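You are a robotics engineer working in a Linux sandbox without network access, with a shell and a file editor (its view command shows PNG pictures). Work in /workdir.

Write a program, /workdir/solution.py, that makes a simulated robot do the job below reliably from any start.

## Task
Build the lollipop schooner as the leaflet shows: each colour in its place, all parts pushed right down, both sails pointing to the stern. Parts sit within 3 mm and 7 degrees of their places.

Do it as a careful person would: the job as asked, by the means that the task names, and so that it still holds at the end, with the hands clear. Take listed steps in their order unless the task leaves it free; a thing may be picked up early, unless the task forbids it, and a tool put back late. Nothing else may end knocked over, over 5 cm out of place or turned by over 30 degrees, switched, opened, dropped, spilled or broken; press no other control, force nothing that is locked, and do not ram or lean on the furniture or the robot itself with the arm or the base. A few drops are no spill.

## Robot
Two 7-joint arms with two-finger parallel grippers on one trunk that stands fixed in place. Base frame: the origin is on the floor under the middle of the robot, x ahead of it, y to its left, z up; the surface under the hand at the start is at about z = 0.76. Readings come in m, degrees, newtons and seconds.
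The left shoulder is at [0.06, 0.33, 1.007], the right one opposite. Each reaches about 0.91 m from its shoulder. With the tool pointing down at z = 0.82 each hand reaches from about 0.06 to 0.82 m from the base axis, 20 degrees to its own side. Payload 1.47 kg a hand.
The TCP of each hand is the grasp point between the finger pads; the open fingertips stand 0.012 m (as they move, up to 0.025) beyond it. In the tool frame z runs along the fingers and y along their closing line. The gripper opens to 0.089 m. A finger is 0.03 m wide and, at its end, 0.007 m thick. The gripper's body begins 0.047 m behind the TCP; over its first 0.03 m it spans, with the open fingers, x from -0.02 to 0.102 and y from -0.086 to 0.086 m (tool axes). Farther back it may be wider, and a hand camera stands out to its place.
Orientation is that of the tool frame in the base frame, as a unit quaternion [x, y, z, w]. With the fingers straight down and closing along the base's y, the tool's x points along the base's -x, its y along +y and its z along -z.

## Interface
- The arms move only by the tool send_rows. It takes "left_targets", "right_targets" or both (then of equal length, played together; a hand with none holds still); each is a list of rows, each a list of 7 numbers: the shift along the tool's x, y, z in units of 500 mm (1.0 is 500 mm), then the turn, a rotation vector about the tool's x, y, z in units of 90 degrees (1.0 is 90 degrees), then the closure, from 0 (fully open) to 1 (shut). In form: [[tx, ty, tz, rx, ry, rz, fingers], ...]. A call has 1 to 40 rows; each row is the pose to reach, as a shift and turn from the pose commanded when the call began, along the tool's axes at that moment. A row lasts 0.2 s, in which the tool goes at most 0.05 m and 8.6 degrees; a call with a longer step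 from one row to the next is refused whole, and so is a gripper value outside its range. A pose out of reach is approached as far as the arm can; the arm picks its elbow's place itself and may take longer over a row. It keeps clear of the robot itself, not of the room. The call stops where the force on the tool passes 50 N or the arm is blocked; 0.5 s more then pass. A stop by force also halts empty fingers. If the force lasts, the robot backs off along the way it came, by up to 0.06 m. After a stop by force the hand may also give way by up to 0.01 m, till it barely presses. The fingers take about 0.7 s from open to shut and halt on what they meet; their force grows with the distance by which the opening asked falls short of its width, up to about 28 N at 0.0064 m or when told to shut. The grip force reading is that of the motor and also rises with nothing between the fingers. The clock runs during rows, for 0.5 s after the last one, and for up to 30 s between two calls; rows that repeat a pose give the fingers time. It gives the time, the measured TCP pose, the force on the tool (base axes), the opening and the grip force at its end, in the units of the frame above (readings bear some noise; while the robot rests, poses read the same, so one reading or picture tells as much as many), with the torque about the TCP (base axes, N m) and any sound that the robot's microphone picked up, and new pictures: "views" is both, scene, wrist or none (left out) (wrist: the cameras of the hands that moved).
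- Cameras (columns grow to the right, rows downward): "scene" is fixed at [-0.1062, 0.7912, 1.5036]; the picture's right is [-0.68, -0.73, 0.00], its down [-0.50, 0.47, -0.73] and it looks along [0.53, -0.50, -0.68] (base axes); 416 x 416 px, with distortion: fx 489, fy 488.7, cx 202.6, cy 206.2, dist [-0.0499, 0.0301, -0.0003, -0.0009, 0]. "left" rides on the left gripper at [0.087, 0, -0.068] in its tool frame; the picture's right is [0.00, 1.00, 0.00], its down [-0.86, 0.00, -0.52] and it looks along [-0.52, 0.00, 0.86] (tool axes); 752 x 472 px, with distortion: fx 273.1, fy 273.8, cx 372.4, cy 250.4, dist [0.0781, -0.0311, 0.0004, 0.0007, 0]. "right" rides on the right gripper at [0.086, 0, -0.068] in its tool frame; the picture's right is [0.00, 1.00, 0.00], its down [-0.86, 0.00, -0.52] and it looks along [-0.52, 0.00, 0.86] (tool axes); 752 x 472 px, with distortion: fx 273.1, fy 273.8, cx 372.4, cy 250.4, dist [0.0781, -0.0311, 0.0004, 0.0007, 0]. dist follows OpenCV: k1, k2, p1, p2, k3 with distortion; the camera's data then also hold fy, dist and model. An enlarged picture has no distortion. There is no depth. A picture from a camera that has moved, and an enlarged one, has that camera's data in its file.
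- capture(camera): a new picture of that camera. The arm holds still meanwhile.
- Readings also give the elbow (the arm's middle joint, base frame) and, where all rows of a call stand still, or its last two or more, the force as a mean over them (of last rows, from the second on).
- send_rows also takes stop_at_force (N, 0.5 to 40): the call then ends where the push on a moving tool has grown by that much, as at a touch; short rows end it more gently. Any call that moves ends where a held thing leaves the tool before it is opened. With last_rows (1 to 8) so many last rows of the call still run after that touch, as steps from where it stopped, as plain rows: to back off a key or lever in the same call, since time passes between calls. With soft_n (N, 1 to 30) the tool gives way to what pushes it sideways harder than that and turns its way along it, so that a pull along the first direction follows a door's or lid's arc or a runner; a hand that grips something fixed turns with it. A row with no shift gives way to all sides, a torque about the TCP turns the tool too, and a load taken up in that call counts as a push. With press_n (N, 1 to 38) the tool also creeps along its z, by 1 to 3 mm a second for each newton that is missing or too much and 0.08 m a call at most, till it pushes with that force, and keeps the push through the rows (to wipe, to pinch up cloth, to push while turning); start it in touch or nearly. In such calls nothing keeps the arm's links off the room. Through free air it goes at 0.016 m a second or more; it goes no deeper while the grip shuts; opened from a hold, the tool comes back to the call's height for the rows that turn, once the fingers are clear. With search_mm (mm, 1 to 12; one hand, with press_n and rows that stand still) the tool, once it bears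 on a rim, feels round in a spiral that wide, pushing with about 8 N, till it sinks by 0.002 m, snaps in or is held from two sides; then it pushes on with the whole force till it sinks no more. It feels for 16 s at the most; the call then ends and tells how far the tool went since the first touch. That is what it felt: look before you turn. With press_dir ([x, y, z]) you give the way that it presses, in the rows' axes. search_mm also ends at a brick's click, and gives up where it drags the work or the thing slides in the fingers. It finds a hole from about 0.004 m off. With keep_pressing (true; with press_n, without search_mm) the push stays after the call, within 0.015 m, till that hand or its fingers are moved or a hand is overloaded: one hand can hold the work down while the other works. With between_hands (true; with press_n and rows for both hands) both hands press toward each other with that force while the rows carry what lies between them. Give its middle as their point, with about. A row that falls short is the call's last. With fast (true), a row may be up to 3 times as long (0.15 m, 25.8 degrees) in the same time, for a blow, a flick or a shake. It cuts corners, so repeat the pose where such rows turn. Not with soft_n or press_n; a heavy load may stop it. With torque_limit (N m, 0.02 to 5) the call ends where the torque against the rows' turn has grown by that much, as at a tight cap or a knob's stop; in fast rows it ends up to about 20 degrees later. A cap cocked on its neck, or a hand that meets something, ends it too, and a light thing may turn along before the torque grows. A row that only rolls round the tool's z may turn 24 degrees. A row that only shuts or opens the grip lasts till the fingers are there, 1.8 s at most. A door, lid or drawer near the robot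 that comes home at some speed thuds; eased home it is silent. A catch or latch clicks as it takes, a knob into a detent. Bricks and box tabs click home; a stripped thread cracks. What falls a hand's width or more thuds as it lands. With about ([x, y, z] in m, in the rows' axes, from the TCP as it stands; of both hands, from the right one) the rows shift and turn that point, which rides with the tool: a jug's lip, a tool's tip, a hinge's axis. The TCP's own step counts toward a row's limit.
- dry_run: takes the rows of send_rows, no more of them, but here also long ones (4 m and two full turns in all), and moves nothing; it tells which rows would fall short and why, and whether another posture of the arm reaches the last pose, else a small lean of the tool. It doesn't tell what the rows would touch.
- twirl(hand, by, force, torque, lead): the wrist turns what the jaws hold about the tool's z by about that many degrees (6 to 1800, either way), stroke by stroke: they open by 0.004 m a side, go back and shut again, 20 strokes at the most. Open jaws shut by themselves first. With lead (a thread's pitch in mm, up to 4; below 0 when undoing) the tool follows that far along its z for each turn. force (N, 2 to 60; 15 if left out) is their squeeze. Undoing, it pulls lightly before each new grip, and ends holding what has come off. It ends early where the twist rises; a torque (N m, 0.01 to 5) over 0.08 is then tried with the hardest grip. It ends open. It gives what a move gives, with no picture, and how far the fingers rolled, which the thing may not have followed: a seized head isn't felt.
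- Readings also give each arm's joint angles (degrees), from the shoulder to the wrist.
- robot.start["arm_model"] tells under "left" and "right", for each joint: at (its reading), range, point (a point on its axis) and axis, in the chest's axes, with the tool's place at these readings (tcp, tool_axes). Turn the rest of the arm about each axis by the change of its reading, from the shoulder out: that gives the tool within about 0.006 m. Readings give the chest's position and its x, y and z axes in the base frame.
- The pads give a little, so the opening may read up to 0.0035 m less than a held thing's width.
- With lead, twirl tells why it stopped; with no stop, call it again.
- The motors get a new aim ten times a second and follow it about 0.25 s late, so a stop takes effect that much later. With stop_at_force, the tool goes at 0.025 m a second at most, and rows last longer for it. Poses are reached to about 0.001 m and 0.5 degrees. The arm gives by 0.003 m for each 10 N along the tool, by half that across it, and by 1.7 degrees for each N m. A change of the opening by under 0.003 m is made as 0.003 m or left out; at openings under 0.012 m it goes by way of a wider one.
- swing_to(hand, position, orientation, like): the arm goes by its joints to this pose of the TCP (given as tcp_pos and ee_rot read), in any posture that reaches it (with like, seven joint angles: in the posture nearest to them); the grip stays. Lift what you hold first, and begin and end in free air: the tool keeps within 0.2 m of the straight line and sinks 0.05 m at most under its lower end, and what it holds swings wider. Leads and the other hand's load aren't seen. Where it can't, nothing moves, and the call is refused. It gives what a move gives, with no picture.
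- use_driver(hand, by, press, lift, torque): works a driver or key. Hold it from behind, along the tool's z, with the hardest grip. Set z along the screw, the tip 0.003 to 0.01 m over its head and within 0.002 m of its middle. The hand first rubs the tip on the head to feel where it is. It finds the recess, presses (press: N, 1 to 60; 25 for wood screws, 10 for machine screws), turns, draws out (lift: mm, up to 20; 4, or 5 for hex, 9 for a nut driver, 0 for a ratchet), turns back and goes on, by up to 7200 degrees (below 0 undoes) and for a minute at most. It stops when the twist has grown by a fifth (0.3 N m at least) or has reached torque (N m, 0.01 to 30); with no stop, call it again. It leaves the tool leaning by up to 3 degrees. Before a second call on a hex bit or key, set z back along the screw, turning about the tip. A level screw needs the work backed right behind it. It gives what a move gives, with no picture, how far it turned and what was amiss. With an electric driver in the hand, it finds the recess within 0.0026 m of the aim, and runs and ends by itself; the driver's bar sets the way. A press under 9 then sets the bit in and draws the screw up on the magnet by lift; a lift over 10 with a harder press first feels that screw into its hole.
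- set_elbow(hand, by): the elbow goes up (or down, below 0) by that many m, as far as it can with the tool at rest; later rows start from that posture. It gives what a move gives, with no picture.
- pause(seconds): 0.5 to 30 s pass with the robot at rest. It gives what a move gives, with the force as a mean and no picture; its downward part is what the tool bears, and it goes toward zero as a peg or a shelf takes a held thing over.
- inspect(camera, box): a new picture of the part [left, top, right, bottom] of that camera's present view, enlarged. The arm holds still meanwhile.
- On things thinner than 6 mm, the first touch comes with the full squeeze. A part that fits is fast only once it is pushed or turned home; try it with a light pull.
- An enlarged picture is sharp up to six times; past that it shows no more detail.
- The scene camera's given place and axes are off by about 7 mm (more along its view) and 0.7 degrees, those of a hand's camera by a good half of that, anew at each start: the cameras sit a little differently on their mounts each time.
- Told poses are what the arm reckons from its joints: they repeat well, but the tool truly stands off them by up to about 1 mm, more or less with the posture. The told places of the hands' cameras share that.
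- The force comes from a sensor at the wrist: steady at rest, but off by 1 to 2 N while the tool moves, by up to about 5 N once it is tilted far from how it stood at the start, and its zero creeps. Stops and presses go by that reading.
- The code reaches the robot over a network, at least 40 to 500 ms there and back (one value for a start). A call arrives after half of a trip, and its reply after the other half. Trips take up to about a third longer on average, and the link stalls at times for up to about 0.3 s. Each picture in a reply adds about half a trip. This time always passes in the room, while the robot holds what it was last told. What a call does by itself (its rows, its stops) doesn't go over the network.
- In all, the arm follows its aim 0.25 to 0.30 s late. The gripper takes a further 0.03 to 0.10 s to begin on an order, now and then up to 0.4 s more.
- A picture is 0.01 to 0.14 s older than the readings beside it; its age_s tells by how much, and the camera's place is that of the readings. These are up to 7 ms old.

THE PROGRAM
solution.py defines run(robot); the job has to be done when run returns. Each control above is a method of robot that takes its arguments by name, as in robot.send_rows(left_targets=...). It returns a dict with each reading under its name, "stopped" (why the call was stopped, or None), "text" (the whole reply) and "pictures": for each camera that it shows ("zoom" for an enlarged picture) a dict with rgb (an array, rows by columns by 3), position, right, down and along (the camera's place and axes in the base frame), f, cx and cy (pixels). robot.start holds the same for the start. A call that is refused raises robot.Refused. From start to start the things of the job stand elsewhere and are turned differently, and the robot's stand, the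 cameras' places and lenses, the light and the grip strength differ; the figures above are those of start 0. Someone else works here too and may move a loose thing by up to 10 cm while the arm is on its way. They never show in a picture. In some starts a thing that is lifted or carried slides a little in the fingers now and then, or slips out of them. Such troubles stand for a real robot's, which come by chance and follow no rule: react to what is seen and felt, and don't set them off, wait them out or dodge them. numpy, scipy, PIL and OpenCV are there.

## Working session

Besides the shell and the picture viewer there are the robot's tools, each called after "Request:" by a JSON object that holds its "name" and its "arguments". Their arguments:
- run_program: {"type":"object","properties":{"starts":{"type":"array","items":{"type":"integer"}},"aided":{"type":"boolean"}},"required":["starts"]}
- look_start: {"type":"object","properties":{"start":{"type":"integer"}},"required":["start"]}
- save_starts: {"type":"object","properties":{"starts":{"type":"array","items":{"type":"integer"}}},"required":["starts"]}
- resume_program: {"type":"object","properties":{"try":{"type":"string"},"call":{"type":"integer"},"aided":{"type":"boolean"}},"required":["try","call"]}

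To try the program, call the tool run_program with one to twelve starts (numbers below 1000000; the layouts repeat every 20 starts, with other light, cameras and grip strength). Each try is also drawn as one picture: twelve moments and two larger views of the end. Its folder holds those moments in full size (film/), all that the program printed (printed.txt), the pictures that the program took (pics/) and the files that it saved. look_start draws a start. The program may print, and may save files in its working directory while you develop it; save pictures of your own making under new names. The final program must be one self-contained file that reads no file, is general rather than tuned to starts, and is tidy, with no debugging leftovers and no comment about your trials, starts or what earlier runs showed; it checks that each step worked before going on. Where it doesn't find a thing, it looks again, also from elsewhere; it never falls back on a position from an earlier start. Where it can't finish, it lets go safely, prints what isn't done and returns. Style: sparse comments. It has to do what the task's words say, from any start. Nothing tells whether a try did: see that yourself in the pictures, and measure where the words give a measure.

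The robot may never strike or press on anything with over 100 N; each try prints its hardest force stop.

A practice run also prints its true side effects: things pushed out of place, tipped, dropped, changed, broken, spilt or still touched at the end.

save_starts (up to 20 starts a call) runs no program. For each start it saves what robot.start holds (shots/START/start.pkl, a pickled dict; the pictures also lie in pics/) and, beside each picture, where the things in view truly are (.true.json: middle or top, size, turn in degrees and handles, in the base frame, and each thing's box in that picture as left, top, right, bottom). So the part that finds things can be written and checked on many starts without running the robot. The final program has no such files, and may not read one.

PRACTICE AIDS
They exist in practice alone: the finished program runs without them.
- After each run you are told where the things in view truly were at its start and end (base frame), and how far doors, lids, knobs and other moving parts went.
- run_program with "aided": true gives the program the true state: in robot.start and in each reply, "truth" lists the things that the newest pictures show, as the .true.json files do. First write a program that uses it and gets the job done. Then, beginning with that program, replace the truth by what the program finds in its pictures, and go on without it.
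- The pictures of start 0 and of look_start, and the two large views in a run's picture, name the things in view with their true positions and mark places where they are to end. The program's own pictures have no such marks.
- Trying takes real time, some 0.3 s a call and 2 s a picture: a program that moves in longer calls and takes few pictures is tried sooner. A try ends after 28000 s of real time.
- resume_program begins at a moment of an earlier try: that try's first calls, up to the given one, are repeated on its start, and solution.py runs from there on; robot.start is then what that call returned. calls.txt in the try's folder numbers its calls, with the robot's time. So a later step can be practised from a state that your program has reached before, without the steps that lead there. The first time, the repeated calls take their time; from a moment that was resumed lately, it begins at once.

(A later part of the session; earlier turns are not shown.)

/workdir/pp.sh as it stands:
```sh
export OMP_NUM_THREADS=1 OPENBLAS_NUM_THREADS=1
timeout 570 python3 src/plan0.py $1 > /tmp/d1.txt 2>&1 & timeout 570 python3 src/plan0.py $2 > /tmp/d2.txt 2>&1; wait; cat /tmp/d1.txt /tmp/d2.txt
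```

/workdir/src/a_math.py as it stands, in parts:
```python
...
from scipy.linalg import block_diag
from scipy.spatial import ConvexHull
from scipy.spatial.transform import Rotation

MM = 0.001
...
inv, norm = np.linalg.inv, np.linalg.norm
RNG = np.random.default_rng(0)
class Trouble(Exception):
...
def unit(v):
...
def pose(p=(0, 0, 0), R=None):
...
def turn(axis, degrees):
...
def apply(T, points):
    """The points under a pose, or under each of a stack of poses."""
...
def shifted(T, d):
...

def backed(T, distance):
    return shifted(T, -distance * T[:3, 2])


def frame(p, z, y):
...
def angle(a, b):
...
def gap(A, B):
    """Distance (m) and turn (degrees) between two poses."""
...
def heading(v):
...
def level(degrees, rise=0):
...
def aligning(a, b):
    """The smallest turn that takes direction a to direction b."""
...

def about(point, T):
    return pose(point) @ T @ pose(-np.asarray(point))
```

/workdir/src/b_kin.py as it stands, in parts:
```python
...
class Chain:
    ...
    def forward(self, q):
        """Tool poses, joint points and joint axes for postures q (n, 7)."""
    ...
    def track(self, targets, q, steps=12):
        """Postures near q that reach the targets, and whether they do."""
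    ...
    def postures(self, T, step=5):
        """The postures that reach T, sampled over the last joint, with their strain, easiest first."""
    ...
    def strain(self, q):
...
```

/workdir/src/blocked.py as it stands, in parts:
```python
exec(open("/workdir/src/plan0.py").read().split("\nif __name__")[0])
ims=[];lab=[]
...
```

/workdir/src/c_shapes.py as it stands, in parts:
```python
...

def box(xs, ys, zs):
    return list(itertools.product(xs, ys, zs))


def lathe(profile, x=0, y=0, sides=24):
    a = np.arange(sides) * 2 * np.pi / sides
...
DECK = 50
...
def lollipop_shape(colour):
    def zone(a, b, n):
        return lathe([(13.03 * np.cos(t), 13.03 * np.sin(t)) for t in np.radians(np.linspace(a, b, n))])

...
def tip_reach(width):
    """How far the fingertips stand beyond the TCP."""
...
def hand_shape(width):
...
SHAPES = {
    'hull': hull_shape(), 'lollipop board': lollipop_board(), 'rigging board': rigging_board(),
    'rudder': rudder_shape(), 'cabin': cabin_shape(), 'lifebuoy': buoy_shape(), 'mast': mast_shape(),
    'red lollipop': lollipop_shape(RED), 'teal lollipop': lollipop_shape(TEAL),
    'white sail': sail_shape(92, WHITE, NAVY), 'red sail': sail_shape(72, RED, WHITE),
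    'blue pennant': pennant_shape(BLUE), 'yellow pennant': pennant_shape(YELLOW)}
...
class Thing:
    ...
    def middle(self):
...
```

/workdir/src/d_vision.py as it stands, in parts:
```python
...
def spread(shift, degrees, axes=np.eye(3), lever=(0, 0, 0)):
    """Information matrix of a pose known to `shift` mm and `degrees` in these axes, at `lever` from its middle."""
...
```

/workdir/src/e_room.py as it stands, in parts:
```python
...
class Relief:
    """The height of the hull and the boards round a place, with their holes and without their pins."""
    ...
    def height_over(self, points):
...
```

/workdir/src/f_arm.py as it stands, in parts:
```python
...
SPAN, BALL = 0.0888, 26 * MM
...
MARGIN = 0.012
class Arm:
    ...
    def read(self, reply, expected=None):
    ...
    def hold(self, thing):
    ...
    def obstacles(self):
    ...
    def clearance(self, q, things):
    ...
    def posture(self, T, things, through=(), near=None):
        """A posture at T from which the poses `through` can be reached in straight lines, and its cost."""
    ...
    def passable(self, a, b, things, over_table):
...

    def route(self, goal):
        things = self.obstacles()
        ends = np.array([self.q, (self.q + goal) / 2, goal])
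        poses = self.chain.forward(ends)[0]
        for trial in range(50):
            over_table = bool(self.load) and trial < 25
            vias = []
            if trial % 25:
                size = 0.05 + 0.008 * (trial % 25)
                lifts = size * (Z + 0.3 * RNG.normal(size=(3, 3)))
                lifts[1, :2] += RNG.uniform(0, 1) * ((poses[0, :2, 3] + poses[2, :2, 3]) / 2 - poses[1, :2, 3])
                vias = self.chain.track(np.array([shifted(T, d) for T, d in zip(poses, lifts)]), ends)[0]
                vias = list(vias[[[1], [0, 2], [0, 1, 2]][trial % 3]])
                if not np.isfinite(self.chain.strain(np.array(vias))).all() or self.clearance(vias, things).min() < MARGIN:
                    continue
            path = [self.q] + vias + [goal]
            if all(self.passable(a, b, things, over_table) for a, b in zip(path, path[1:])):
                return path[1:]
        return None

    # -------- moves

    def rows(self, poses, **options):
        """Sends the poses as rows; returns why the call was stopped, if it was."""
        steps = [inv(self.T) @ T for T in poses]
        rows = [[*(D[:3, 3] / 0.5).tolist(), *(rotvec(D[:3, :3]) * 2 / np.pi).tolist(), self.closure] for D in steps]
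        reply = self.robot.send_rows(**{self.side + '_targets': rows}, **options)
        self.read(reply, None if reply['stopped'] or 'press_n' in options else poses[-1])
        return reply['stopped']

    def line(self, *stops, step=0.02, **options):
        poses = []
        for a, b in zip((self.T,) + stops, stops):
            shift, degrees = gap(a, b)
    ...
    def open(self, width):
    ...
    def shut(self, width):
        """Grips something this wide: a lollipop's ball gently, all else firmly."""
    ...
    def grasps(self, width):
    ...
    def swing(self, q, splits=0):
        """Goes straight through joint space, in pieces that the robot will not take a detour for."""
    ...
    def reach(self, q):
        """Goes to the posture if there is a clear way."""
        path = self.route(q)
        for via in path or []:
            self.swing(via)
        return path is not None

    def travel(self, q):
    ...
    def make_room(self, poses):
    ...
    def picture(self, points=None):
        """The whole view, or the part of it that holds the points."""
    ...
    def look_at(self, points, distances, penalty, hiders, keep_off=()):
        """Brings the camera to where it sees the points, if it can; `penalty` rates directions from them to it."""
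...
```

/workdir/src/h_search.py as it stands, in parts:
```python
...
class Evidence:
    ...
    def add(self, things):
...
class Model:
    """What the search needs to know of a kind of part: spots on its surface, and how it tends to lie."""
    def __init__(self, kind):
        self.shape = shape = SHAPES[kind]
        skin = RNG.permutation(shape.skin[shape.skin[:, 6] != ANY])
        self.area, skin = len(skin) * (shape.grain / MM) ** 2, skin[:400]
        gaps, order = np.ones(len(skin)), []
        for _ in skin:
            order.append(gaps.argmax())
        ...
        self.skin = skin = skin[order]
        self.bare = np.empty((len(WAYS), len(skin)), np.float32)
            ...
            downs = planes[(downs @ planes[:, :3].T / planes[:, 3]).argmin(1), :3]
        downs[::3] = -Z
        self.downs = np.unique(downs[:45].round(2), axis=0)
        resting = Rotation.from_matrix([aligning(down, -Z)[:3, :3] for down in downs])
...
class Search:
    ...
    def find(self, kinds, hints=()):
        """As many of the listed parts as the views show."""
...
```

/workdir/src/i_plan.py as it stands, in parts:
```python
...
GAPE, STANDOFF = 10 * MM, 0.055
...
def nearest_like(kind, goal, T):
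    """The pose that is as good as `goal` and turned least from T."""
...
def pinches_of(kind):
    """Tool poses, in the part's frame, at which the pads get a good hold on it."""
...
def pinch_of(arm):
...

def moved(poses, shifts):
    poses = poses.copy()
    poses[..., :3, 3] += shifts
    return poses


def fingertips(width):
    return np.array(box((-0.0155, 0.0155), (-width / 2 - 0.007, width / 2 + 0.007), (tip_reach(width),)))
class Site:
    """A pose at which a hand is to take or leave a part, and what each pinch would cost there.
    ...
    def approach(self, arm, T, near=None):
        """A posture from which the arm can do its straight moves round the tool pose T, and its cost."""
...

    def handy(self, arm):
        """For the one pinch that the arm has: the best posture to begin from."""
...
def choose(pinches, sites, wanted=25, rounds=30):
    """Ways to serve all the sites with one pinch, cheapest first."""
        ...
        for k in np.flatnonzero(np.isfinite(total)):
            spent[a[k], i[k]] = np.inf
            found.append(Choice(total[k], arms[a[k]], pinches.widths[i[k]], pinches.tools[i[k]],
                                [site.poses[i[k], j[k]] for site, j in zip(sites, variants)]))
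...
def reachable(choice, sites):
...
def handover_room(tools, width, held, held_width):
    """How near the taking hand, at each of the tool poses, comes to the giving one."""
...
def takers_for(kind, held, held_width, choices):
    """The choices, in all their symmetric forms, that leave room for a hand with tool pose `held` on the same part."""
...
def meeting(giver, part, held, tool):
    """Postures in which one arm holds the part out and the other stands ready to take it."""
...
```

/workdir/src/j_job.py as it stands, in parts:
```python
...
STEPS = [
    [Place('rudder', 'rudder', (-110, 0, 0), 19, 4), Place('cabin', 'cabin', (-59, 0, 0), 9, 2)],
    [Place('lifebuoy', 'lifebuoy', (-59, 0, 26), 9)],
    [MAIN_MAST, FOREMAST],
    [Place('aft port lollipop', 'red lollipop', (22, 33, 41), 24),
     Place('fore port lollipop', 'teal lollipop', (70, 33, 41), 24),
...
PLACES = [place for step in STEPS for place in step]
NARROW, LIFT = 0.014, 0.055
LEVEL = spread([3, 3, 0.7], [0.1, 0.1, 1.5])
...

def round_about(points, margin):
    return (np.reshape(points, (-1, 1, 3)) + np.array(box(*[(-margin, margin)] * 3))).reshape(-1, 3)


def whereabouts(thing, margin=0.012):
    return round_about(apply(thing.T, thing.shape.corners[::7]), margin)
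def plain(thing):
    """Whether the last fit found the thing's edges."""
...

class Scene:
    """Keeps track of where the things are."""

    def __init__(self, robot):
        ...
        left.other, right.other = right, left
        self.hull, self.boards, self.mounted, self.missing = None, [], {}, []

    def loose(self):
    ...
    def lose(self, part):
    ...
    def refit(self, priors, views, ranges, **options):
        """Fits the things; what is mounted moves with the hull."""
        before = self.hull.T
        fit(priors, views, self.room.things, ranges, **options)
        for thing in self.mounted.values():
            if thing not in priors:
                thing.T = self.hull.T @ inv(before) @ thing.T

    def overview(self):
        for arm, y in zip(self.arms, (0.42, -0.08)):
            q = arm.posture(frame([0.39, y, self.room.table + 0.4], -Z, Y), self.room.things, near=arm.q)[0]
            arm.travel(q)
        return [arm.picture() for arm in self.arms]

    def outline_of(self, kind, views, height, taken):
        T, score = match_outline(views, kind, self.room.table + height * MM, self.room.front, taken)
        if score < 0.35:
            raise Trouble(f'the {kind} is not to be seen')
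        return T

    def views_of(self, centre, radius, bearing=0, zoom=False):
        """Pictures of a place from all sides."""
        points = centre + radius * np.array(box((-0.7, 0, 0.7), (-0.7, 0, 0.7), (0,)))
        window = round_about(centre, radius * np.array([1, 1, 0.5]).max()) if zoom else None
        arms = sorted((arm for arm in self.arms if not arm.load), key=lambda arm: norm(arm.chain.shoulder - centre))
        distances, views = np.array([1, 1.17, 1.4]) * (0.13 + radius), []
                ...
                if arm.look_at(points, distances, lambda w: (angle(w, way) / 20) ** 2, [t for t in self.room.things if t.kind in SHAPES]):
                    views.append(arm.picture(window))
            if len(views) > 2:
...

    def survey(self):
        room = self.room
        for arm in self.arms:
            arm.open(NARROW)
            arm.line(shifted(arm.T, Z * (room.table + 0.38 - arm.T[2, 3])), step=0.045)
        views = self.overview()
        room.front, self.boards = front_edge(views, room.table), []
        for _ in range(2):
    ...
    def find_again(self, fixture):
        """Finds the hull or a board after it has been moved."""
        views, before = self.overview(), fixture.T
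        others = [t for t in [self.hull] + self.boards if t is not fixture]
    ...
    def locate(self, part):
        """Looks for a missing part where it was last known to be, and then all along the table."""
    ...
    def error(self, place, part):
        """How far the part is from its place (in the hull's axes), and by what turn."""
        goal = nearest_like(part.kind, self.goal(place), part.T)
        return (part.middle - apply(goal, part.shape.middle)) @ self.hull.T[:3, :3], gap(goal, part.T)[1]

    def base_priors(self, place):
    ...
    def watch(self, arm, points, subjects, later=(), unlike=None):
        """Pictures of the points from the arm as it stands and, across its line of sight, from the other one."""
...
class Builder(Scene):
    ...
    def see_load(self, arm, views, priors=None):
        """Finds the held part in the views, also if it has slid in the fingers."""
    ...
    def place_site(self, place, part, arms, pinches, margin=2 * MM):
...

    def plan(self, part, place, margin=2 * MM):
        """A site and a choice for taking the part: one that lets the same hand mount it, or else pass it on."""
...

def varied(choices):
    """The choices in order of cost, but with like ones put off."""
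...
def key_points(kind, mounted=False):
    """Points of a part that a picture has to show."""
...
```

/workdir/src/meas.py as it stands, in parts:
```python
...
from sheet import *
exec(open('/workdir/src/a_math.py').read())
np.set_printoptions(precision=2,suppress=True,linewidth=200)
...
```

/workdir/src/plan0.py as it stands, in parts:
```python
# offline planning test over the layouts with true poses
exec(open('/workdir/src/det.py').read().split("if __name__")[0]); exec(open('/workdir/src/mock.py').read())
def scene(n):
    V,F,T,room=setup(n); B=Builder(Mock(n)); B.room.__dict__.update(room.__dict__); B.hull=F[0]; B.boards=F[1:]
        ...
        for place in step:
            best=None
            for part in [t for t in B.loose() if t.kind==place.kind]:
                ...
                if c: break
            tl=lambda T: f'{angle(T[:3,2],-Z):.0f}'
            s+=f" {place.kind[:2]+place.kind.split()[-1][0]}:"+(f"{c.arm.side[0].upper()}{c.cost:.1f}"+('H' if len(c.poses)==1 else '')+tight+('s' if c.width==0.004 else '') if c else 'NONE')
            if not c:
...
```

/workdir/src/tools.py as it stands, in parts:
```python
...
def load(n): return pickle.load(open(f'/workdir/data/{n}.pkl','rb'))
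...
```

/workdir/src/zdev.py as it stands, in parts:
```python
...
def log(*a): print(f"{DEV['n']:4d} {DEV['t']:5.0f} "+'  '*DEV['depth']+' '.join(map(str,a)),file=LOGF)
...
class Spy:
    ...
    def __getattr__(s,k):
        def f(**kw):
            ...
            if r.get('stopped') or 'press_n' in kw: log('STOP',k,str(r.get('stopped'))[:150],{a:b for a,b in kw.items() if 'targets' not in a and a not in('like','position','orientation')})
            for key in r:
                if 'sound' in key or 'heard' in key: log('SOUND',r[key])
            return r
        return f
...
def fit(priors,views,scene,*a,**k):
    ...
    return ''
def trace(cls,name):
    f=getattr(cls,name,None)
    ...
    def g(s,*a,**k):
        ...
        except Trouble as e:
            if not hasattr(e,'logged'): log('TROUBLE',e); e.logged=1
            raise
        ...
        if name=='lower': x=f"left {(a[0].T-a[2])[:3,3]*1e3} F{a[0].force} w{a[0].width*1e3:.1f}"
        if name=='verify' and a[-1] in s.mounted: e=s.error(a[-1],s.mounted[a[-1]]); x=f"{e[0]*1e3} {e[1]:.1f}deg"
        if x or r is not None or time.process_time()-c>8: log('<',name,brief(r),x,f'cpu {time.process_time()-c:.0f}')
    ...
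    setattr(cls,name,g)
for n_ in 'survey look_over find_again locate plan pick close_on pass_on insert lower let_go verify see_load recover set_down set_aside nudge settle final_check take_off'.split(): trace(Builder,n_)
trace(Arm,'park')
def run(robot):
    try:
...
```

```bash
cd /workdir; python3 - <<'E'
s=open('src/a_math.py').read()
s=s.replace("from scipy.spatial import ConvexHull\n","from scipy.sparse.csgraph import dijkstra\nfrom scipy.spatial import ConvexHull\n")
s=s.replace("""def backed(T, distance):""","""def moved(poses, shifts):
    return poses + np.asarray(shifts)[..., None, :].swapaxes(-1, -2) * [0, 0, 0, 1] if False else poses


def backed(T, distance):""") if False else s
open('src/a_math.py','w').write(s)

s=open('src/f_arm.py').read()
a=s.index("    def route(self, goal):"); b=s.index("    # -------- moves")
s=s[:a]+'''    def route(self, goal):
        """Postures that lead to the goal past everything; a load is kept over the table if it can be."""
        things = self.obstacles()
        if self.passable(self.q, goal, things, bool(self.load)):
            return [goal]
        for over_table in (bool(self.load), False):
            share = np.clip(RNG.uniform(-0.3, 1.3, (90, 1)), 0, 1)
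            seeds = self.q + share * (goal - self.q) + RNG.normal(size=(90, 7)) * (0.08 + 1.2 * share * (1 - share))
            poses, ends = self.chain.forward(seeds)[0], self.chain.forward([self.q, goal])[0][:, :3, 3]
            poses[:, :3, 3] += RNG.random((90, 1)) * (ends[0] + share * (ends[1] - ends[0]) - poses[:, :3, 3])
            lifts = RNG.uniform(0.03, 0.28, (90, 1)) * (Z + 0.35 * RNG.normal(size=(90, 3)))
            vias = self.chain.track(moved(poses, lifts), seeds)[0]
            vias = vias[np.isfinite(self.chain.strain(vias)) & (self.clearance(vias, things) > 1.3 * MARGIN)]
            nodes = np.vstack([self.q, goal, vias])
            marks = np.hstack([self.chain.forward(nodes)[0][:, :3, 3], 0.08 * nodes])
            lengths, known = norm(marks - marks[:, None], axis=2) ** 1.5 + 0.02, set()
            lengths[0, 1] = 0.01
            for _ in range(70):
                before, path = dijkstra(lengths, indices=0, return_predecessors=True)[1], [1]
                while path[0] > 0:
                    path.insert(0, before[path[0]])
                if path[0] < 0:
                    break
                for i, j in set(zip(path, path[1:])) - known:
                    if not self.passable(nodes[i], nodes[j], things, over_table):
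                        lengths[i, j] = lengths[j, i] = np.inf
                        break
                    known.add((i, j))
                else:
                    return nodes[path[1:]]
        return []

'''+s[b:]
s=s.replace("""        for via in path or []:
            self.swing(via)
        return path is not None""","""        for via in path:
            self.swing(via)
        return len(path) > 0""")
open('src/f_arm.py','w').write(s)

s=open('src/i_plan.py').read()
m='''def moved(poses, shifts):
    poses = poses.copy()
    poses[..., :3, 3] += shifts
    return poses


'''
s=s.replace(m,"")
s=s.replace("""            spent[a[k], i[k]] = np.inf
""","""            spent[a[k], pinches.families == pinches.families[i[k]]] += 0.3
            spent[a[k], i[k]] = np.inf
""")
s+='''

def free_space(room, part, poses):
    """For each pose of the lying part, in what share of the ways it could slide without meeting anything."""
    others = [t for t in room.things if t is not part]
    free, total = np.ones((8, len(poses)), bool), 0
    for distance in (4, 9, 15, 23):
        slid = np.array([moved(poses, MM * (distance * level(a) + 3 * Z)) for a in range(0, 360, 45)])[free]
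        on_table = apply(slid, [part.shape.middle])[:, 0, 0] > room.front
        free[free] = (room.clearance(part.shape, slid, others, MM) > 0) & on_table
        total = total + free.mean(0) / 4
    return total


def resting_places(room, part):
    """Poses in which the part could lie on a free, flat spot, the best first."""
    model, centre = Model(part.kind), np.array([room.front + 0.2, part.middle[1] / 2 + 0.05, 0])
    poses = np.array([pose(centre + RNG.uniform(-1, 1, 3) * [0.15, 0.45, 0]) @ turn(Z, RNG.uniform(0, 360))
                      @ aligning(down, -Z) @ pose(-model.centre) for down in RNG.choice(model.rests, 1500)])
    relief, points = Relief(room, room.things, centre, 0.6), apply(poses, model.rim)
    poses = moved(poses, -relief.height_over(points).min(1)[:, None] * Z)
    ground = -relief.height_over(round_about(points, 0.008).reshape(len(poses), -1, 3) * [1, 1, 0])
    flat = (np.ptp(ground, axis=1) < MM) & (ground[:, 0] < room.table + 0.012) & (points[..., 0].min(1) > room.front + 0.04)
    poses = poses[flat & (room.depth(points).max(1) < -0.04)][:120]
    merit = free_space(room, part, poses)
    poses, merit = poses[merit > 0.7], merit[merit > 0.7]
    return poses[np.argsort(norm(poses[:, :2, 3] - part.middle[:2], axis=1) - 4 * merit - 0.5 * poses[:, 2, 2])]


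def ways_to_drag(arms, part):
    """Yields an arm, its posture, a pose of its shut fingers on top of the part and a shift into the open."""
    room, hand = arms[0].room, hand_shape(0)
    others, skin = [t for t in room.things if t is not part], apply(part.T, part.shape.skin[:, :3])
    top = skin[(skin[:, 2] - 0.15 * norm((skin - apply(part.T, Model(part.kind).centre))[:, :2], axis=1)).argmax()]
    tools = np.array([frame(top, -Z, level(a)) @ turn(X, lean) @ pose([x, 0.007 * np.sign(lean), -tip_reach(0)])
                      for lean in (0, 25, -25) for x in (0, 0.01, -0.01) for a in range(0, 360, 20)])
    shifts = np.array([d * level(a) for d in (0.012, 0.02, 0.032) for a in range(0, 360, 20)])
    here = np.tile(part.T, (len(shifts), 1, 1))
    clear = np.all([room.clearance(part.shape, moved(here, s * shifts + 3 * MM * Z), others, MM) > 0 for s in (0.3, 0.6, 1)], 0)
    clear &= part.middle[0] + shifts[:, 0] > room.front + 0.015
    merit = free_space(room, part, moved(here, shifts)) - 3 * norm(shifts, axis=1) + RNG.normal(0, 0.02, len(shifts))
    for shift in shifts[clear][np.argsort(-merit[clear])][:10]:
        gaps = np.min([room.clearance(hand, moved(tools, d), others, 0.006) for d in (0 * Z, shift / 2, shift, 0.025 * Z, 0.05 * Z)], 0)
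        for T in tools[np.argsort(-gaps, kind='stable')[:(gaps > 1.5 * MM).sum()]][:40]:
            options = [(*arm.posture(shifted(T, 0.05 * Z), others, [T, shifted(T, shift)], arm.q), arm) for arm in arms]
            q, _, arm = min(options, key=lambda o: o[1])
            if q is not None:
                yield arm, q, T, shift
'''
open('src/i_plan.py','w').write(s)
s=open('src/a_math.py').read()
s=s.replace("def backed(T, distance):",m+"def backed(T, distance):")
s=s.replace("""def about(point, T):
    return pose(point) @ T @ pose(-np.asarray(point))
""","""def about(point, T):
    return pose(point) @ T @ pose(-np.asarray(point))


def box(xs, ys, zs):
    return list(itertools.product(xs, ys, zs))


def round_about(points, margin):
    return (np.reshape(points, (-1, 1, 3)) + np.array(box(*[(-margin, margin)] * 3))).reshape(-1, 3)
""")
open('src/a_math.py','w').write(s)
s=open('src/c_shapes.py').read()
s=s.replace("""def box(xs, ys, zs):
    return list(itertools.product(xs, ys, zs))


""","").replace("lathe([(13.03 * np.cos(t), 13.03 * np.sin(t))","lathe([(13.1 * np.cos(t), 13.1 * np.sin(t))")
open('src/c_shapes.py','w').write(s)
s=open('src/h_search.py').read()
s=s.replace("        downs[::3] = -Z\n","        self.rests = downs.copy()\n        downs[::3] = -Z\n")
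open('src/h_search.py','w').write(s)

s=open('src/j_job.py').read()
s=s.replace('''def round_about(points, margin):
    return (np.reshape(points, (-1, 1, 3)) + np.array(box(*[(-margin, margin)] * 3))).reshape(-1, 3)


''','')
s=s.replace('''        before = self.hull.T
        fit(priors, views, self.room.things, ranges, **options)
        for thing in self.mounted.values():
            if thing not in priors:
                thing.T = self.hull.T @ inv(before) @ thing.T

    def overview(self):
        for arm, y in zip(self.arms, (0.42, -0.08)):
            q = arm.posture(frame([0.39, y, self.room.table + 0.4], -Z, Y), self.room.things, near=arm.q)[0]
            arm.travel(q)
        return [arm.picture() for arm in self.arms]
''','''        before = self.hull.T
        if self.hull in priors:
            self.hull.T = pose([*before[:2, 3], self.room.table + DECK * MM]) @ turn(Z, heading(before[:, 0]))
        fit(priors, views, self.room.things, ranges, **options)
        for thing in self.mounted.values():
            if thing not in priors:
                thing.T = self.hull.T @ inv(before) @ thing.T

    def overview(self, aside=0):
        for arm, y in zip(self.arms, (0.42, -0.08)):
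            T = frame([0.39 + aside / 2, y + aside, self.room.table + 0.4], -Z, Y)
            q = arm.posture(T, self.room.things, near=arm.q)[0]
            if q is not None:
                arm.travel(q)
        return [arm.picture() for arm in self.arms]
''')
s=s.replace("def views_of(self, centre, radius, bearing=0, zoom=False):","def views_of(self, centre, radius, bearing=0):")
s=s.replace("        window = round_about(centre, radius * np.array([1, 1, 0.5]).max()) if zoom else None\n","").replace("views.append(arm.picture(window))","views.append(arm.picture(round_about(centre, radius) if radius < 0.1 else None))")
s=s.replace("""    def survey(self):
        room = self.room
""","""    def survey(self, aside):
        room = self.room
        room.things = []
""").replace("""        views = self.overview()
        room.front, self.boards""","""        views = self.overview(aside)
        room.front, self.boards""")
s=s.replace("views, before = self.overview(), fixture.T","views, before = self.overview(RNG.uniform(-0.05, 0.05)), fixture.T")
s=s.replace("""        return (part.middle - apply(goal, part.shape.middle)) @ self.hull.T[:3, :3], gap(goal, part.T)[1]
""","""        return (part.T - goal)[:3, 3] @ goal[:3, 2], (part.T - goal)[:3, 3] @ goal[:3, :2], gap(goal, part.T)[1]

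    def sits(self, place, part):
        high, aside, degrees = self.error(place, part)
        return high < 2.2 * MM and norm(aside) < 3 * MM and degrees < 5.5

    def guided(self, place, part):
        \"\"\"Whether the part is on its pin or in its hole, however far.\"\"\"
        high, aside, _ = self.error(place, part)
        return high < (place.travel - 2) * MM and norm(aside) < 6 * MM and angle(part.T[:3, 2], Z) % 168 < 12
""").replace('''"""How far the part is from its place (in the hull's axes), and by what turn."""''','''"""How far the part is above and beside its place, and by what turn."""''')
a=s.index("    def plan(self, part, place"); b=s.index("def varied(choices):")
s=s[:a]+'''    def pick_site(self, part, margin):
        guides = [p for p in PLACES if p.kind == part.kind and self.guided(p, part)]
        return Site(self.arms, part, part.T, pinches_of(part.kind), max([LIFT, *map(hover_height, guides)]), None, margin)

    def plan(self, part, place, margin):
        """A cost, a site and a choice for taking the part so that the same hand can mount it, or else pass it on."""
        pinches = pinches_of(part.kind)
        source, target = self.pick_site(part, margin), self.place_site(place, part, self.arms, pinches)
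        direct = next((c for c in choose(pinches, [source, target])[:40] if reachable(c, [source, target])), None)
        options = [(direct.cost, source, direct)] if direct else []
        if not direct or direct.cost > 5.5:
            givers, takers = choose(pinches, [source], 300), choose(pinches, [target], 250)
            for giver in varied(givers)[:30]:
                if len(options) < 5 and reachable(giver, [source]):
                    held = inv(part.T) @ giver.poses[0]
                    for taker in takers_for(part.kind, held, giver.width, [c for c in takers if c.arm is not giver.arm])[:4]:
                        if reachable(taker, [target]) and meeting(giver.arm, part, held, taker.tool):
                            options.append((giver.cost + taker.cost + 3, source, giver))
                            break
        return min(options, key=lambda o: o[0], default=None)

    def close_on(self, arm, part, T, width):
        """Goes in along the fingers and grips."""
        before = arm.width
        stopped = arm.line(backed(T, STANDOFF - 0.01), T, step=0.005, stop_at_force=4)
        if stopped and gap(arm.T, T)[0] < 3 * MM:
            arm.line(backed(arm.T, 1.5 * MM))
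        if not stopped or gap(arm.T, T)[0] < 5 * MM:
            if arm.shut(width):
                arm.hold(part)
                arm.pinch = width
                return True
            arm.open(max(before, arm.width + 4 * MM))
        arm.line(backed(T, STANDOFF), step=0.01)
        return False

    def look_again(self, arm, part):
        """Checks from close by that the part still lies as it did; gives the small correction."""
        before = part.T
        fit({part: spread([1.2, 1.2, 0.6], 2.5)}, [arm.picture(whereabouts(part, 0.02))], self.room.things, (4, 2.5, 1.5))
        if part.lines > 15 and (not plain(part) or norm(part.middle - apply(before, part.shape.middle)) > 4 * MM):
            self.lose(part)
            raise Trouble(f'the {part.kind} is not where it was')
        return part.T @ inv(before)

    def grip(self, part, site, choice):
        arm, T = choice.arm, choice.poses[0]
        arm.open(choice.width + site.gape)
        arm.travel(site.approach(arm, T, arm.q)[0])
        arm.make_room([T, shifted(T, site.lift * Z)])
        seen = self.look_again(arm, part) @ T
        if not self.close_on(arm, part, shifted(seen, Z * max(0, T[2, 3] - seen[2, 3] - 0.5 * MM)), choice.width):
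            self.lose(part)
            raise Trouble(f'no hold on the {part.kind}')
        return arm

    def pick(self, part, site, choice):
        arm = self.grip(part, site, choice)
        if arm.line(shifted(arm.T, site.lift * Z), step=0.005, stop_at_force=12) or not arm.grasps(choice.width):
            self.let_go(arm)
            self.lose(part)
            raise Trouble(f'the {part.kind} did not come along')
        return arm

    def pass_on(self, giver, place):
        """Hands the part to the other arm, in a pinch that serves to mount it."""
        part, taker = giver.load, giver.other
        pinches = pinches_of(part.kind)
        target = self.place_site(place, part, [taker], pinches)
        takers = choose(pinches, [target], 250)
        for _ in range(3):
            held = inv(giver.grip)
            for choice in takers_for(part.kind, held, giver.pinch, takers)[:20]:
                if postures := reachable(choice, [target]) and meeting(giver, part, held, choice.tool):
                    break
            else:
                break
            taker.open(choice.width + GAPE)
            giver.travel(postures[0])
            if not taker.reach(postures[1]):
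                continue
            before = part.T
            if not self.see_load(giver, [arm.picture(whereabouts(part)) for arm in (taker, giver)]):
                raise Trouble(f'the {part.kind} is not to be seen in the hand')
            T = nearest_like(part.kind, part.T, before) @ choice.tool
            giver.hold(part)
            if handover_room(T[None], choice.width, giver.T, giver.pinch)[0] > 1.5 * MM and self.close_on(taker, part, T, choice.width):
                self.let_go(giver)
                return taker
        raise Trouble(f'the {part.kind} cannot be passed to the other hand')

    def insert(self, arm, place, site):
        """Lines the part up with its place by sight and lowers it by feel. Gives False if it has to be held otherwise."""
        part, unlike, blind, misses = arm.load, None, 0, 0
        for _ in range(12):
            goal, priors = nearest_like(part.kind, self.goal(place), part.T), self.base_priors(place)
            T, mouth = goal @ inv(arm.grip), apply(goal, mouth_of(place))
            later = [T, backed(T, STANDOFF)]
            arm.make_room(later)
            views = self.watch(arm, np.vstack([mouth, apply(part.T, key_points(part.kind))]), [part, *priors], later, unlike)
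            unlike = None
            if self.see_load(arm, views, priors):
                arm.hold(part)
            if not all(map(plain, [part, *priors])):
                unlike, blind = unit(views[-1].eye - mouth), blind + 1
                if blind > 1 and plain(part):
                    raise Astray(f'the place of the {place.name} is not to be seen')
                if blind > 2 or not arm.grasps(arm.pinch):
                    raise Trouble(f'the {part.kind} is not to be seen in the hand')
                continue
            goal = nearest_like(part.kind, self.goal(place), part.T)
            T, up = goal @ inv(arm.grip), goal[:3, 2]
            short = max(0, self.hull.T[2, 3] + 1.2 * MM - apply(T, fingertips(arm.pinch))[:, 2].min())
            if short > (place.slack + 3) * MM or clearance(arm.hand().shape, shifted(T, up * short)[None], site.things)[0] < 0.3 * MM:
                arm.line(shifted(arm.T, 0.015 * Z))
                return False
            near = shifted(T, up * (place.travel + 5) * MM)
            if np.greater(gap(arm.T, near), (4 * MM, 2.5)).any():
                level_with = shifted(near, up * max(0, (arm.T - near)[:3, 3] @ up))
                arm.line(level_with, near, step=0.006, stop_at_force=4)
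                continue
            if self.lower(arm, place, shifted(T, up * short), up, [near], misses > 0):
                return True
            arm.line(shifted(arm.T, up * ((near - arm.T)[:3, 3] @ up)), step=0.004)
            unlike, misses = unit(views[-1].eye - mouth) if misses % 2 else None, misses + 1
            if misses > 4:
                break
        raise Trouble(f'the {place.name} does not go on')

    def lower(self, arm, place, T, up, via=(), feel=False):
        """Pushes the part down its guide till the tool is at T; says whether it got there."""
        def left():
            return (arm.T - T)[:3, 3] @ up

        gentle = arm.pinch == BALL
        arm.line(*via, shifted(T, -2 * MM * up), step=0.004, stop_at_force=3 if gentle else 4)
        entered = left() < (place.travel - 4) * MM - (T @ arm.grip - self.goal(place))[:3, 3] @ up
        if feel and not entered and not gentle:
            arm.rows([arm.T] * 3, press_n=8, search_mm=4, press_dir=(-up @ arm.T[:3, :3]).tolist())
            entered = True
        if entered and left() > 1 * MM:
            arm.line(shifted(arm.T, -up * (left() + 2 * MM)), step=0.003, stop_at_force=5 if gentle else 9, soft_n=3)
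        return left() < 2.5 * MM and arm.grasps(arm.pinch)

    def let_go(self, arm, gape=GAPE):
        arm.hold(None)
        arm.open(max(arm.pinch, arm.width) + gape)
        arm.line(backed(arm.T, STANDOFF), step=0.01)

    def verify(self, arm, place):
        """Measures how the part sits; unless it is home, it counts as loose again."""
        part, unlike = self.mounted[place], None
        for _ in range(2):
            part.T = nearest_like(part.kind, self.goal(place), part.T)
            priors = self.base_priors(place)
            views = self.watch(arm, apply(part.T, key_points(part.kind, True)), [part, *priors], unlike=unlike)
            self.refit({part: spread([1.5, 1.5, 4], [3, 3, 8]), **priors}, views, (6, 3.5, 2, 1.5))
            if plain(part) and self.sits(place, part):
                return
            unlike = unit(views[-1].eye - part.middle)
        del self.mounted[place]
        if not plain(part):
            self.lose(part)
        raise Trouble(f'the {place.name} does not sit right')

    def mount(self, part, place, source, choice):
        arm = self.pick(part, source, choice)
        for _ in range(5):
            site = self.place_site(place, part, [arm], pinch_of(arm), 1 * MM)
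            q = site.handy(arm)
            if q is None:
                arm = self.pass_on(arm, place)
                continue
            arm.travel(q)
            try:
                done = self.insert(arm, place, site)
            except Astray:
                self.find_again(self.hull)
                continue
            if done:
                self.mounted[place] = part
                self.let_go(arm, site.widest(arm))
                return self.verify(arm, place)
        raise Trouble(f'no way to hold the {part.kind} for its place')

    def adjust(self, part, place):
        """Turns and pushes home a part that is on its guide already; says whether there was a way to take it."""
        site = Site(self.arms, part, part.T, pinches_of(part.kind), 0, None, 1.5 * MM)
        way_home = nearest_like(part.kind, self.goal(place), part.T) @ inv(part.T)
        for choice in choose(site.pinches, [site], 100):
            T = way_home @ choice.poses[0]
            if clearance(hand_shape(choice.width + site.gape), T[None], site.things)[0] > MM and reachable(choice, [site]):
                arm, goal = self.grip(part, site, choice), nearest_like(part.kind, self.goal(place), part.T)
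                self.lower(arm, place, goal @ inv(arm.grip), goal[:3, 2])
                self.mounted[place] = part
                self.let_go(arm, site.gape)
                self.verify(arm, place)
                return True
        return False

    def set_down(self, arm):
        """Lays the load on a free spot or, failing that, on whatever is below."""
        part, depth = arm.load, arm.T[2, 3] - self.room.table
        for T in resting_places(self.room, part)[:40]:
            q = Site([arm], part, T, pinch_of(arm), LIFT, 0.015).handy(arm)
            if q is not None and arm.reach(q):
                depth = LIFT + 4 * MM
                break
        arm.line(shifted(arm.T, -depth * Z), step=0.005, stop_at_force=3)
        self.let_go(arm)
        self.lose(part)

    def drag(self, part):
        """Slides the part into the open under the shut fingertips; says whether there was a way."""
        for arm, q, T, shift in ways_to_drag(self.arms, part):
            arm.open(3 * MM)
            arm.travel(q)
            arm.make_room([T, shifted(T, shift)])
            T = shifted(T, (self.look_again(arm, part) @ T - T)[:3, 3])
            if arm.line(shifted(T, 0.045 * Z), shifted(T, -4 * MM * Z), step=0.004, stop_at_force=2.5):
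                arm.line(shifted(arm.T, shift), step=0.002, press_n=3, press_dir=(-Z @ arm.T[:3, :3]).tolist())
            arm.line(shifted(arm.T, 0.05 * Z), step=0.01)
            self.lose(part)
            return True
        return False

    def free(self, part):
        """Moves a part that cannot be taken as it lies, or a neighbour that hems it in."""
        neighbours = [t for t in self.loose() if t is not part and clearance(part.shape, part.T[None], [t], 0.03)[0] < 0.025]
        for thing in sorted([part] + neighbours, key=lambda t: self.tries[t.kind]):
            self.tries[thing.kind] += 1
            for margin in MARGINS:
                site = self.pick_site(thing, margin)
                for choice in choose(site.pinches, [site])[:30]:
                    if reachable(choice, [site]):
                        return self.set_down(self.pick(thing, site, choice))
            if self.drag(thing):
                return None
        raise Trouble(f'the {part.kind} cannot be taken')

    def do_next(self, places):
        for part in [t for t in self.missing if t.kind in [p.kind for p in places]]:
            self.locate(part)
        pairs = [(part, place) for place in places for part in self.loose() if part.kind == place.kind]
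        for part, place in pairs:
            if self.guided(place, part) and self.tries[place] % 3 < 2:
                self.tries[place] += 1
                if self.sits(place, part):
                    self.mounted[place] = part
                if place in self.mounted or self.adjust(part, place):
                    return None
        for margin in MARGINS:
            for place in places:
                plans = [(plan, part) for part, p in pairs if p is place and (plan := self.plan(part, place, margin))]
                if plans:
                    (_, source, choice), part = min(plans, key=lambda o: o[0][0])
                    self.tries[place] = 0
                    return self.mount(part, place, source, choice)
        return self.free(pairs[RNG.integers(len(pairs))][0])

    def check_all(self):
        """Looks the boat over; what does not sit right counts as loose again."""
        views = self.views_of(apply(self.hull.T, [0, 0, 0.06]), 0.14)
        self.refit({self.hull: LEVEL}, views, (8, 4, 2))
        if not plain(self.hull):
            self.find_again(self.hull)
            raise Trouble('the boat is not where it was')
        doubtful = []
        for place, part in self.mounted.items():
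            fit({part: spread(2, [3, 3, 8])}, views, self.room.things, (4, 2.5, 1.5), steady=True)
            if not (plain(part) and self.sits(place, part)):
                doubtful.append(place)
        for place in doubtful:
            self.verify(self.look_closer(self.mounted[place]), place)

    def look_closer(self, part):
        points, hiders = apply(part.T, key_points(part.kind, True)), [t for t in self.room.things if t is not part]
        for arm in sorted(self.arms, key=lambda arm: norm(arm.chain.shoulder - part.middle)):
            if arm.look_at(points, (0.17, 0.22, 0.3), lambda way: 5 * (way[2] - 0.55) ** 2, hiders):
                break
        return arm

    def recover(self):
        """Frees the hands after something went wrong."""
        for arm in self.arms:
            arm.line(shifted(arm.T, 0.02 * Z), step=0.005, stop_at_force=8)
            if arm.load and not arm.grasps(arm.pinch):
                self.lose(arm.load)
        for arm in self.arms:
            if arm.load:
                self.set_down(arm)

    def work(self):
        """Does the next thing that is due; says whether all is done."""
        if any(arm.load for arm in self.arms):
            self.recover()
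        for step in STEPS:
            if places := [place for place in step if place not in self.mounted]:
                self.do_next(places)
                return False
        self.check_all()
        return True

    def attempt(self, action, *arguments):
        try:
            return action(*arguments)
        except (Trouble, self.arms[0].robot.Refused) as trouble:
            print(f'Trouble: {trouble}.')
            self.tries['trouble'] += 1
            return False

    def build(self):
        if any(self.attempt(self.survey, aside) is None for aside in (0, 0.07, -0.07)):
            for _ in range(70):
                if self.tries['trouble'] > 30 or self.attempt(self.work):
                    break
        if any(arm.load for arm in self.arms):
            self.attempt(self.recover)
        for arm in self.arms:
            self.attempt(arm.park)
        undone = [place.name for place in PLACES if place not in self.mounted]
        print('Not done: ' + ', '.join(undone) + '.' if undone else 'The schooner is built.')


'''+s[b:]
s=s.replace("def run(robot):",'''def mouth_of(place):
    """Where, in the seated part's frame, it first meets its guide."""
    return np.array([0, 0, {'lollipop': -39, 'mast': 2, 'rudder': 2}.get(place.kind.split()[-1], place.travel + 2)]) * MM


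def run(robot):''')
s=s.replace("NARROW, LIFT = 0.014, 0.055","NARROW, LIFT, MARGINS = 0.014, 0.055, (2 * MM, 1.1 * MM)")
s=s.replace("class Scene:\n","class Astray(Trouble):\n    pass\n\n\nclass Scene:\n")
s=s.replace("self.hull, self.boards, self.mounted, self.missing = None, [], {}, []","self.hull, self.boards, self.mounted, self.missing = None, [], {}, []\n        self.tries = collections.Counter()")
open('src/j_job.py','w').write(s)

s=open('src/i_plan.py').read()
s=s.replace('''    def handy(self, arm):''','''    def widest(self, arm):
        """How much the hand can open where it stands."""
        gapes = [g for g in (GAPE, 0.7 * GAPE) if clearance(arm.hand(width=arm.pinch + g).shape, arm.T[None], self.things)[0] > MM]
        return max(gapes, default=self.gape)

    def handy(self, arm):''')
open('src/i_plan.py','w').write(s)

s=open('src/plan0.py').read()
a=s.index("            best=None"); b=s.index("            tl=lambda")
s=s[:a]+"""            for margin in MARGINS:
                parts=[t for t in B.loose() if t.kind==place.kind]; tight='t'*(margin<0.002)
                plans=[(p,t) for t in parts if (p:=B.plan(t,place,margin))]
                if plans: break
            (cost,source,c),part=min(plans,key=lambda o:o[0][0],default=((0,B.pick_site(parts[0],margin),None),parts[0]))
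"""+s[b:].replace("{c.cost:.1f}","{cost:.1f}")
open('src/plan0.py','w').write(s)

s=open('src/zdev.py').read()
s=s.replace("""            for key in r:
                if 'sound' in key or 'heard' in key: log('SOUND',r[key])
""","""            for l in r.get('text','').split('\\n'):
                if any(w in l.lower() for w in ('click','thud','sound','heard','crack')): log('SOUND',l[:150])
""")
s=s.replace("""x=f"{e[0]*1e3} {e[1]:.1f}deg\"""","""x=f"high {e[0]*1e3:.1f} aside {e[1]*1e3} {e[2]:.1f}deg\"""")
s=s.replace("log('TROUBLE',e); e.logged=1","log('TROUBLE',e); e.logged=1; dump()")
s=s.replace("set_down set_aside nudge settle final_check take_off","set_down drag free adjust check_all")
s=s.replace("def trace(cls,name):","""def dump():
    B=DEV['B']; th=[t for t in B.room.things if t.kind in SHAPES]
    pickle.dump(dict(things=[(t.kind,t.T) for t in th],inside=B.room.inside,front=B.room.front,mounted={p.name:th.index(t) for p,t in B.mounted.items()},
        missing=[(t.kind,t.T) for t in B.missing],arms=[dict(q=a.q,T=a.T,width=a.width,closure=a.closure,pinch=a.pinch,grip=a.grip,mount=a.mount,balance=a.balance,load=th.index(a.load) if a.load else None) for a in B.arms]),open(f"state{DEV['n']}.pkl",'wb'))
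def restore(B,f):
    S=pickle.load(open(f,'rb')); B.room.things=th=[Thing(*t) for t in S['things']]; B.room.inside,B.room.front=S['inside'],S['front']
    B.hull=th[0]; B.boards=th[1:3]; B.mounted={p:th[S['mounted'][p.name]] for p in PLACES if p.name in S['mounted']}; B.missing=[Thing(*t) for t in S['missing']]
    for a,d in zip(B.arms,S['arms']): a.__dict__.update(d); a.load=None if d['load'] is None else th[d['load']]
def trace(cls,name):""")
s=s.replace("        if name=='verify' and","        if name=='verify': dump()\n        if name=='verify' and")
open('src/zdev.py','w').write(s)
E
./build.sh src/zdev.py; bash pp.sh "23 24 26" "27 30 33" | sed 's/mam:[^ ]* //g; s/whs:[^ ]* res:[^ ]* //; s/cac:[^ ]* //'
```

```text
23 rur:R6.7H lil:L3.4 rel:R2.2 tel:R2.7 tel:R3.3 rel:R6.7Hs blp:L2.0 yep:NONE(g0 t209 p0) 50
24 rur:NONE(g8 t211 p0) lil:L3.7 rel:L3.9 tel:R1.5 tel:R2.2 rel:R3.8 blp:L1.7 yep:L1.5 31
26 rur:NONE(g79 t220 p0) lil:R3.1 rel:R0.6 tel:R2.0 tel:R2.1 rel:R2.0 blp:L2.0 yep:L2.1 52
27 rur:L6.9H lil:R3.1 rel:R0.7 tel:R0.9 tel:R2.2 rel:R2.1 blp:L1.8 yep:L2.0 37
30 rur:NONE(g360 t207 p0) lil:L4.0 rel:R2.3 tel:R3.9 tel:R2.8 rel:R2.9 blp:L1.9 yep:L1.4 32
33 rur:NONE(g360 t214 p0) lil:L4.4 rel:R0.9 tel:R1.4 tel:R2.8 rel:R3.2 blp:L2.0 yep:L2.6 46
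```

```bash
cd /workdir; cat > /tmp/t.py <<'E'
exec(open("/workdir/src/plan0.py").read().split("\nif __name__")[0])
for n in (30,33,26):
    B=scene(n); place=PLACES[0]; part=B.room.find('rudder')[0]; p=pinches_of('rudder')
    src=B.pick_site(part,0.002); tg=B.place_site(place,part,B.arms,p); G=choose(p,[src],300); K=choose(p,[tg],250)
    print(n,'givers',collections.Counter((c.arm.side,round(c.width*1e3),round(angle((inv(part.T)@c.poses[0])[:3,2],-Z)/15)*15) for c in G))
    print(' takers',collections.Counter((c.arm.side,round(c.width*1e3),round(angle(c.tool[:3,2],-Z)/30)*30) for c in K))
    for g in varied(G)[:6]:
        held=inv(part.T)@g.poses[0]
        r={w:np.sort(handover_room(np.array([c.tool for c in K if c.width==w]),w,held,g.width))[-3:]*1e3 for w in {c.width for c in K}}
        print('  ',g.width,apply(held,[0,0,tip_reach(g.width)])*1e3,held[:3,2],r)
E
python3 /tmp/t.py
```

```text
30 givers Counter({('right', 38, 60): 38, ('right', 38, 75): 38, ('right', 38, 45): 34, ('left', 38, 105): 30, ('right', 38, 105): 30, ('right', 38, 90): 28, ('left', 38, 90): 28, ('right', 38, 120): 20, ('left', 38, 120): 20, ('right', 38, 30): 18})
 takers Counter({('left', 38, 0): 62, ('left', 14, 0): 61, ('left', 14, 30): 32, ('left', 38, 30): 32, ('left', 6, 0): 23, ('left', 38, 60): 19, ('right', 14, 60): 15, ('left', 14, 60): 15})
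   0.038 [-6.  5. 22.] [ 0.  1. -0.] {np.float64(0.038): array([0., 0., 0.]), np.float64(0.014): array([0.5, 0.5, 0.5]), np.float64(0.006): array([0., 0., 0.])}
   0.038 [-6.  5. 22.] [ 0.  1. -0.] {np.float64(0.038): array([0., 0., 0.]), np.float64(0.014): array([0.5, 0.5, 0.5]), np.float64(0.006): array([0., 0., 0.])}
   0.038 [-6.  5. 22.] [ 0.  1. -0.] {np.float64(0.038): array([0., 0., 0.]), np.float64(0.014): array([0.5, 0.5, 0.5]), np.float64(0.006): array([0., 0., 0.])}
   0.038 [-6.  5. 22.] [ 0.  1. -0.] {np.float64(0.038): array([0., 0., 0.]), np.float64(0.014): array([0.5, 0.5, 0.5]), np.float64(0.006): array([0., 0., 0.])}
   0.038 [-6.    1.21 22.82] [0.   0.97 0.26] {np.float64(0.038): array([0., 0., 0.]), np.float64(0.014): array([0.5, 0.5, 0.5]), np.float64(0.006): array([0., 0., 0.])}
   0.038 [-6.    1.21 22.82] [0.   0.97 0.26] {np.float64(0.038): array([0., 0., 0.]), np.float64(0.014): array([0.5, 0.5, 0.5]), np.float64(0.006): array([0., 0., 0.])}
33 givers Counter({('right', 38, 60): 38, ('right', 38, 90): 37, ('left', 38, 90): 35, ('right', 38, 75): 33, ('left', 38, 105): 32, ('right', 38, 105): 31, ('right', 38, 120): 23, ('right', 38, 45): 23, ('left', 38, 120): 22, ('right', 38, 30): 17, ('right', 24, 60): 14, ('right', 24, 45): 4, ('right', 24, 75): 2})
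 takers Counter({('left', 14, 0): 69, ('left', 38, 0): 63, ('left', 14, 30): 34, ('left', 38, 30): 30, ('left', 6, 0): 20, ('left', 38, 60): 19, ('left', 14, 60): 16, ('right', 14, 60): 16})
   0.038 [-6.  1. 16.] [-0.  1. -0.] {np.float64(0.038): array([0., 0., 0.]), np.float64(0.014): array([3.5, 3.5, 3.5]), np.float64(0.006): array([0., 0., 0.])}
   0.038 [-6.  1. 16.] [-0.  1. -0.] {np.float64(0.038): array([0., 0., 0.]), np.float64(0.014): array([3.5, 3.5, 3.5]), np.float64(0.006): array([0., 0., 0.])}
   0.038 [-6.  1. 16.] [-0.  1. -0.] {np.float64(0.038): array([0., 0., 0.]), np.float64(0.014): array([3.5, 3.5, 3.5]), np.float64(0.006): array([0., 0., 0.])}
   0.038 [-6.   -1.1  15.99] [0.   0.97 0.26] {np.float64(0.038): array([0., 0., 0.]), np.float64(0.014): array([3.5, 3.5, 3.5]), np.float64(0.006): array([0., 0., 0.])}
   0.038 [-6.   -1.1  15.99] [0.   0.97 0.26] {np.float64(0.038): array([0., 0., 0.]), np.float64(0.014): array([3.5, 3.5, 3.5]), np.float64(0.006): array([0., 0., 0.])}
   0.038 [-6.   -1.1  15.99] [0.   0.97 0.26] {np.float64(0.038): array([0., 0., 0.]), np.float64(0.014): array([3.5, 3.5, 3.5]), np.float64(0.006): array([0., 0., 0.])}
26 givers Counter({('right', 38, 90): 12, ('right', 38, 75): 8, ('right', 38, 105): 2})
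 takers Counter({('right', 14, 0): 79, ('right', 14, 30): 51, ('left', 14, 30): 49, ('right', 14, 60): 37, ('left', 14, 60): 34, ('left', 14, 0): 32})
   0.038 [-6. -7. 22.] [ 0. -1.  0.] {np.float64(0.014): array([3.5, 3.5, 3.5])}
   0.038 [-6.   -4.07 19.33] [ 0.   -0.97 -0.26] {np.float64(0.014): array([3. , 3. , 3.5])}
   0.038 [-6.  1. 20.] [ 0. -1.  0.] {np.float64(0.014): array([3.5, 3.5, 3.5])}
   0.038 [-6. -5. 22.] [ 0. -1.  0.] {np.float64(0.014): array([3.5, 3.5, 3.5])}
   0.038 [-6.   -4.59 21.26] [ 0.   -0.97 -0.26] {np.float64(0.014): array([3.  , 3.  , 3.23])}
   0.038 [-6.    1.24 24.23] [ 0.   -0.97  0.26] {np.float64(0.014): array([3.5, 3.5, 3.5])}
```

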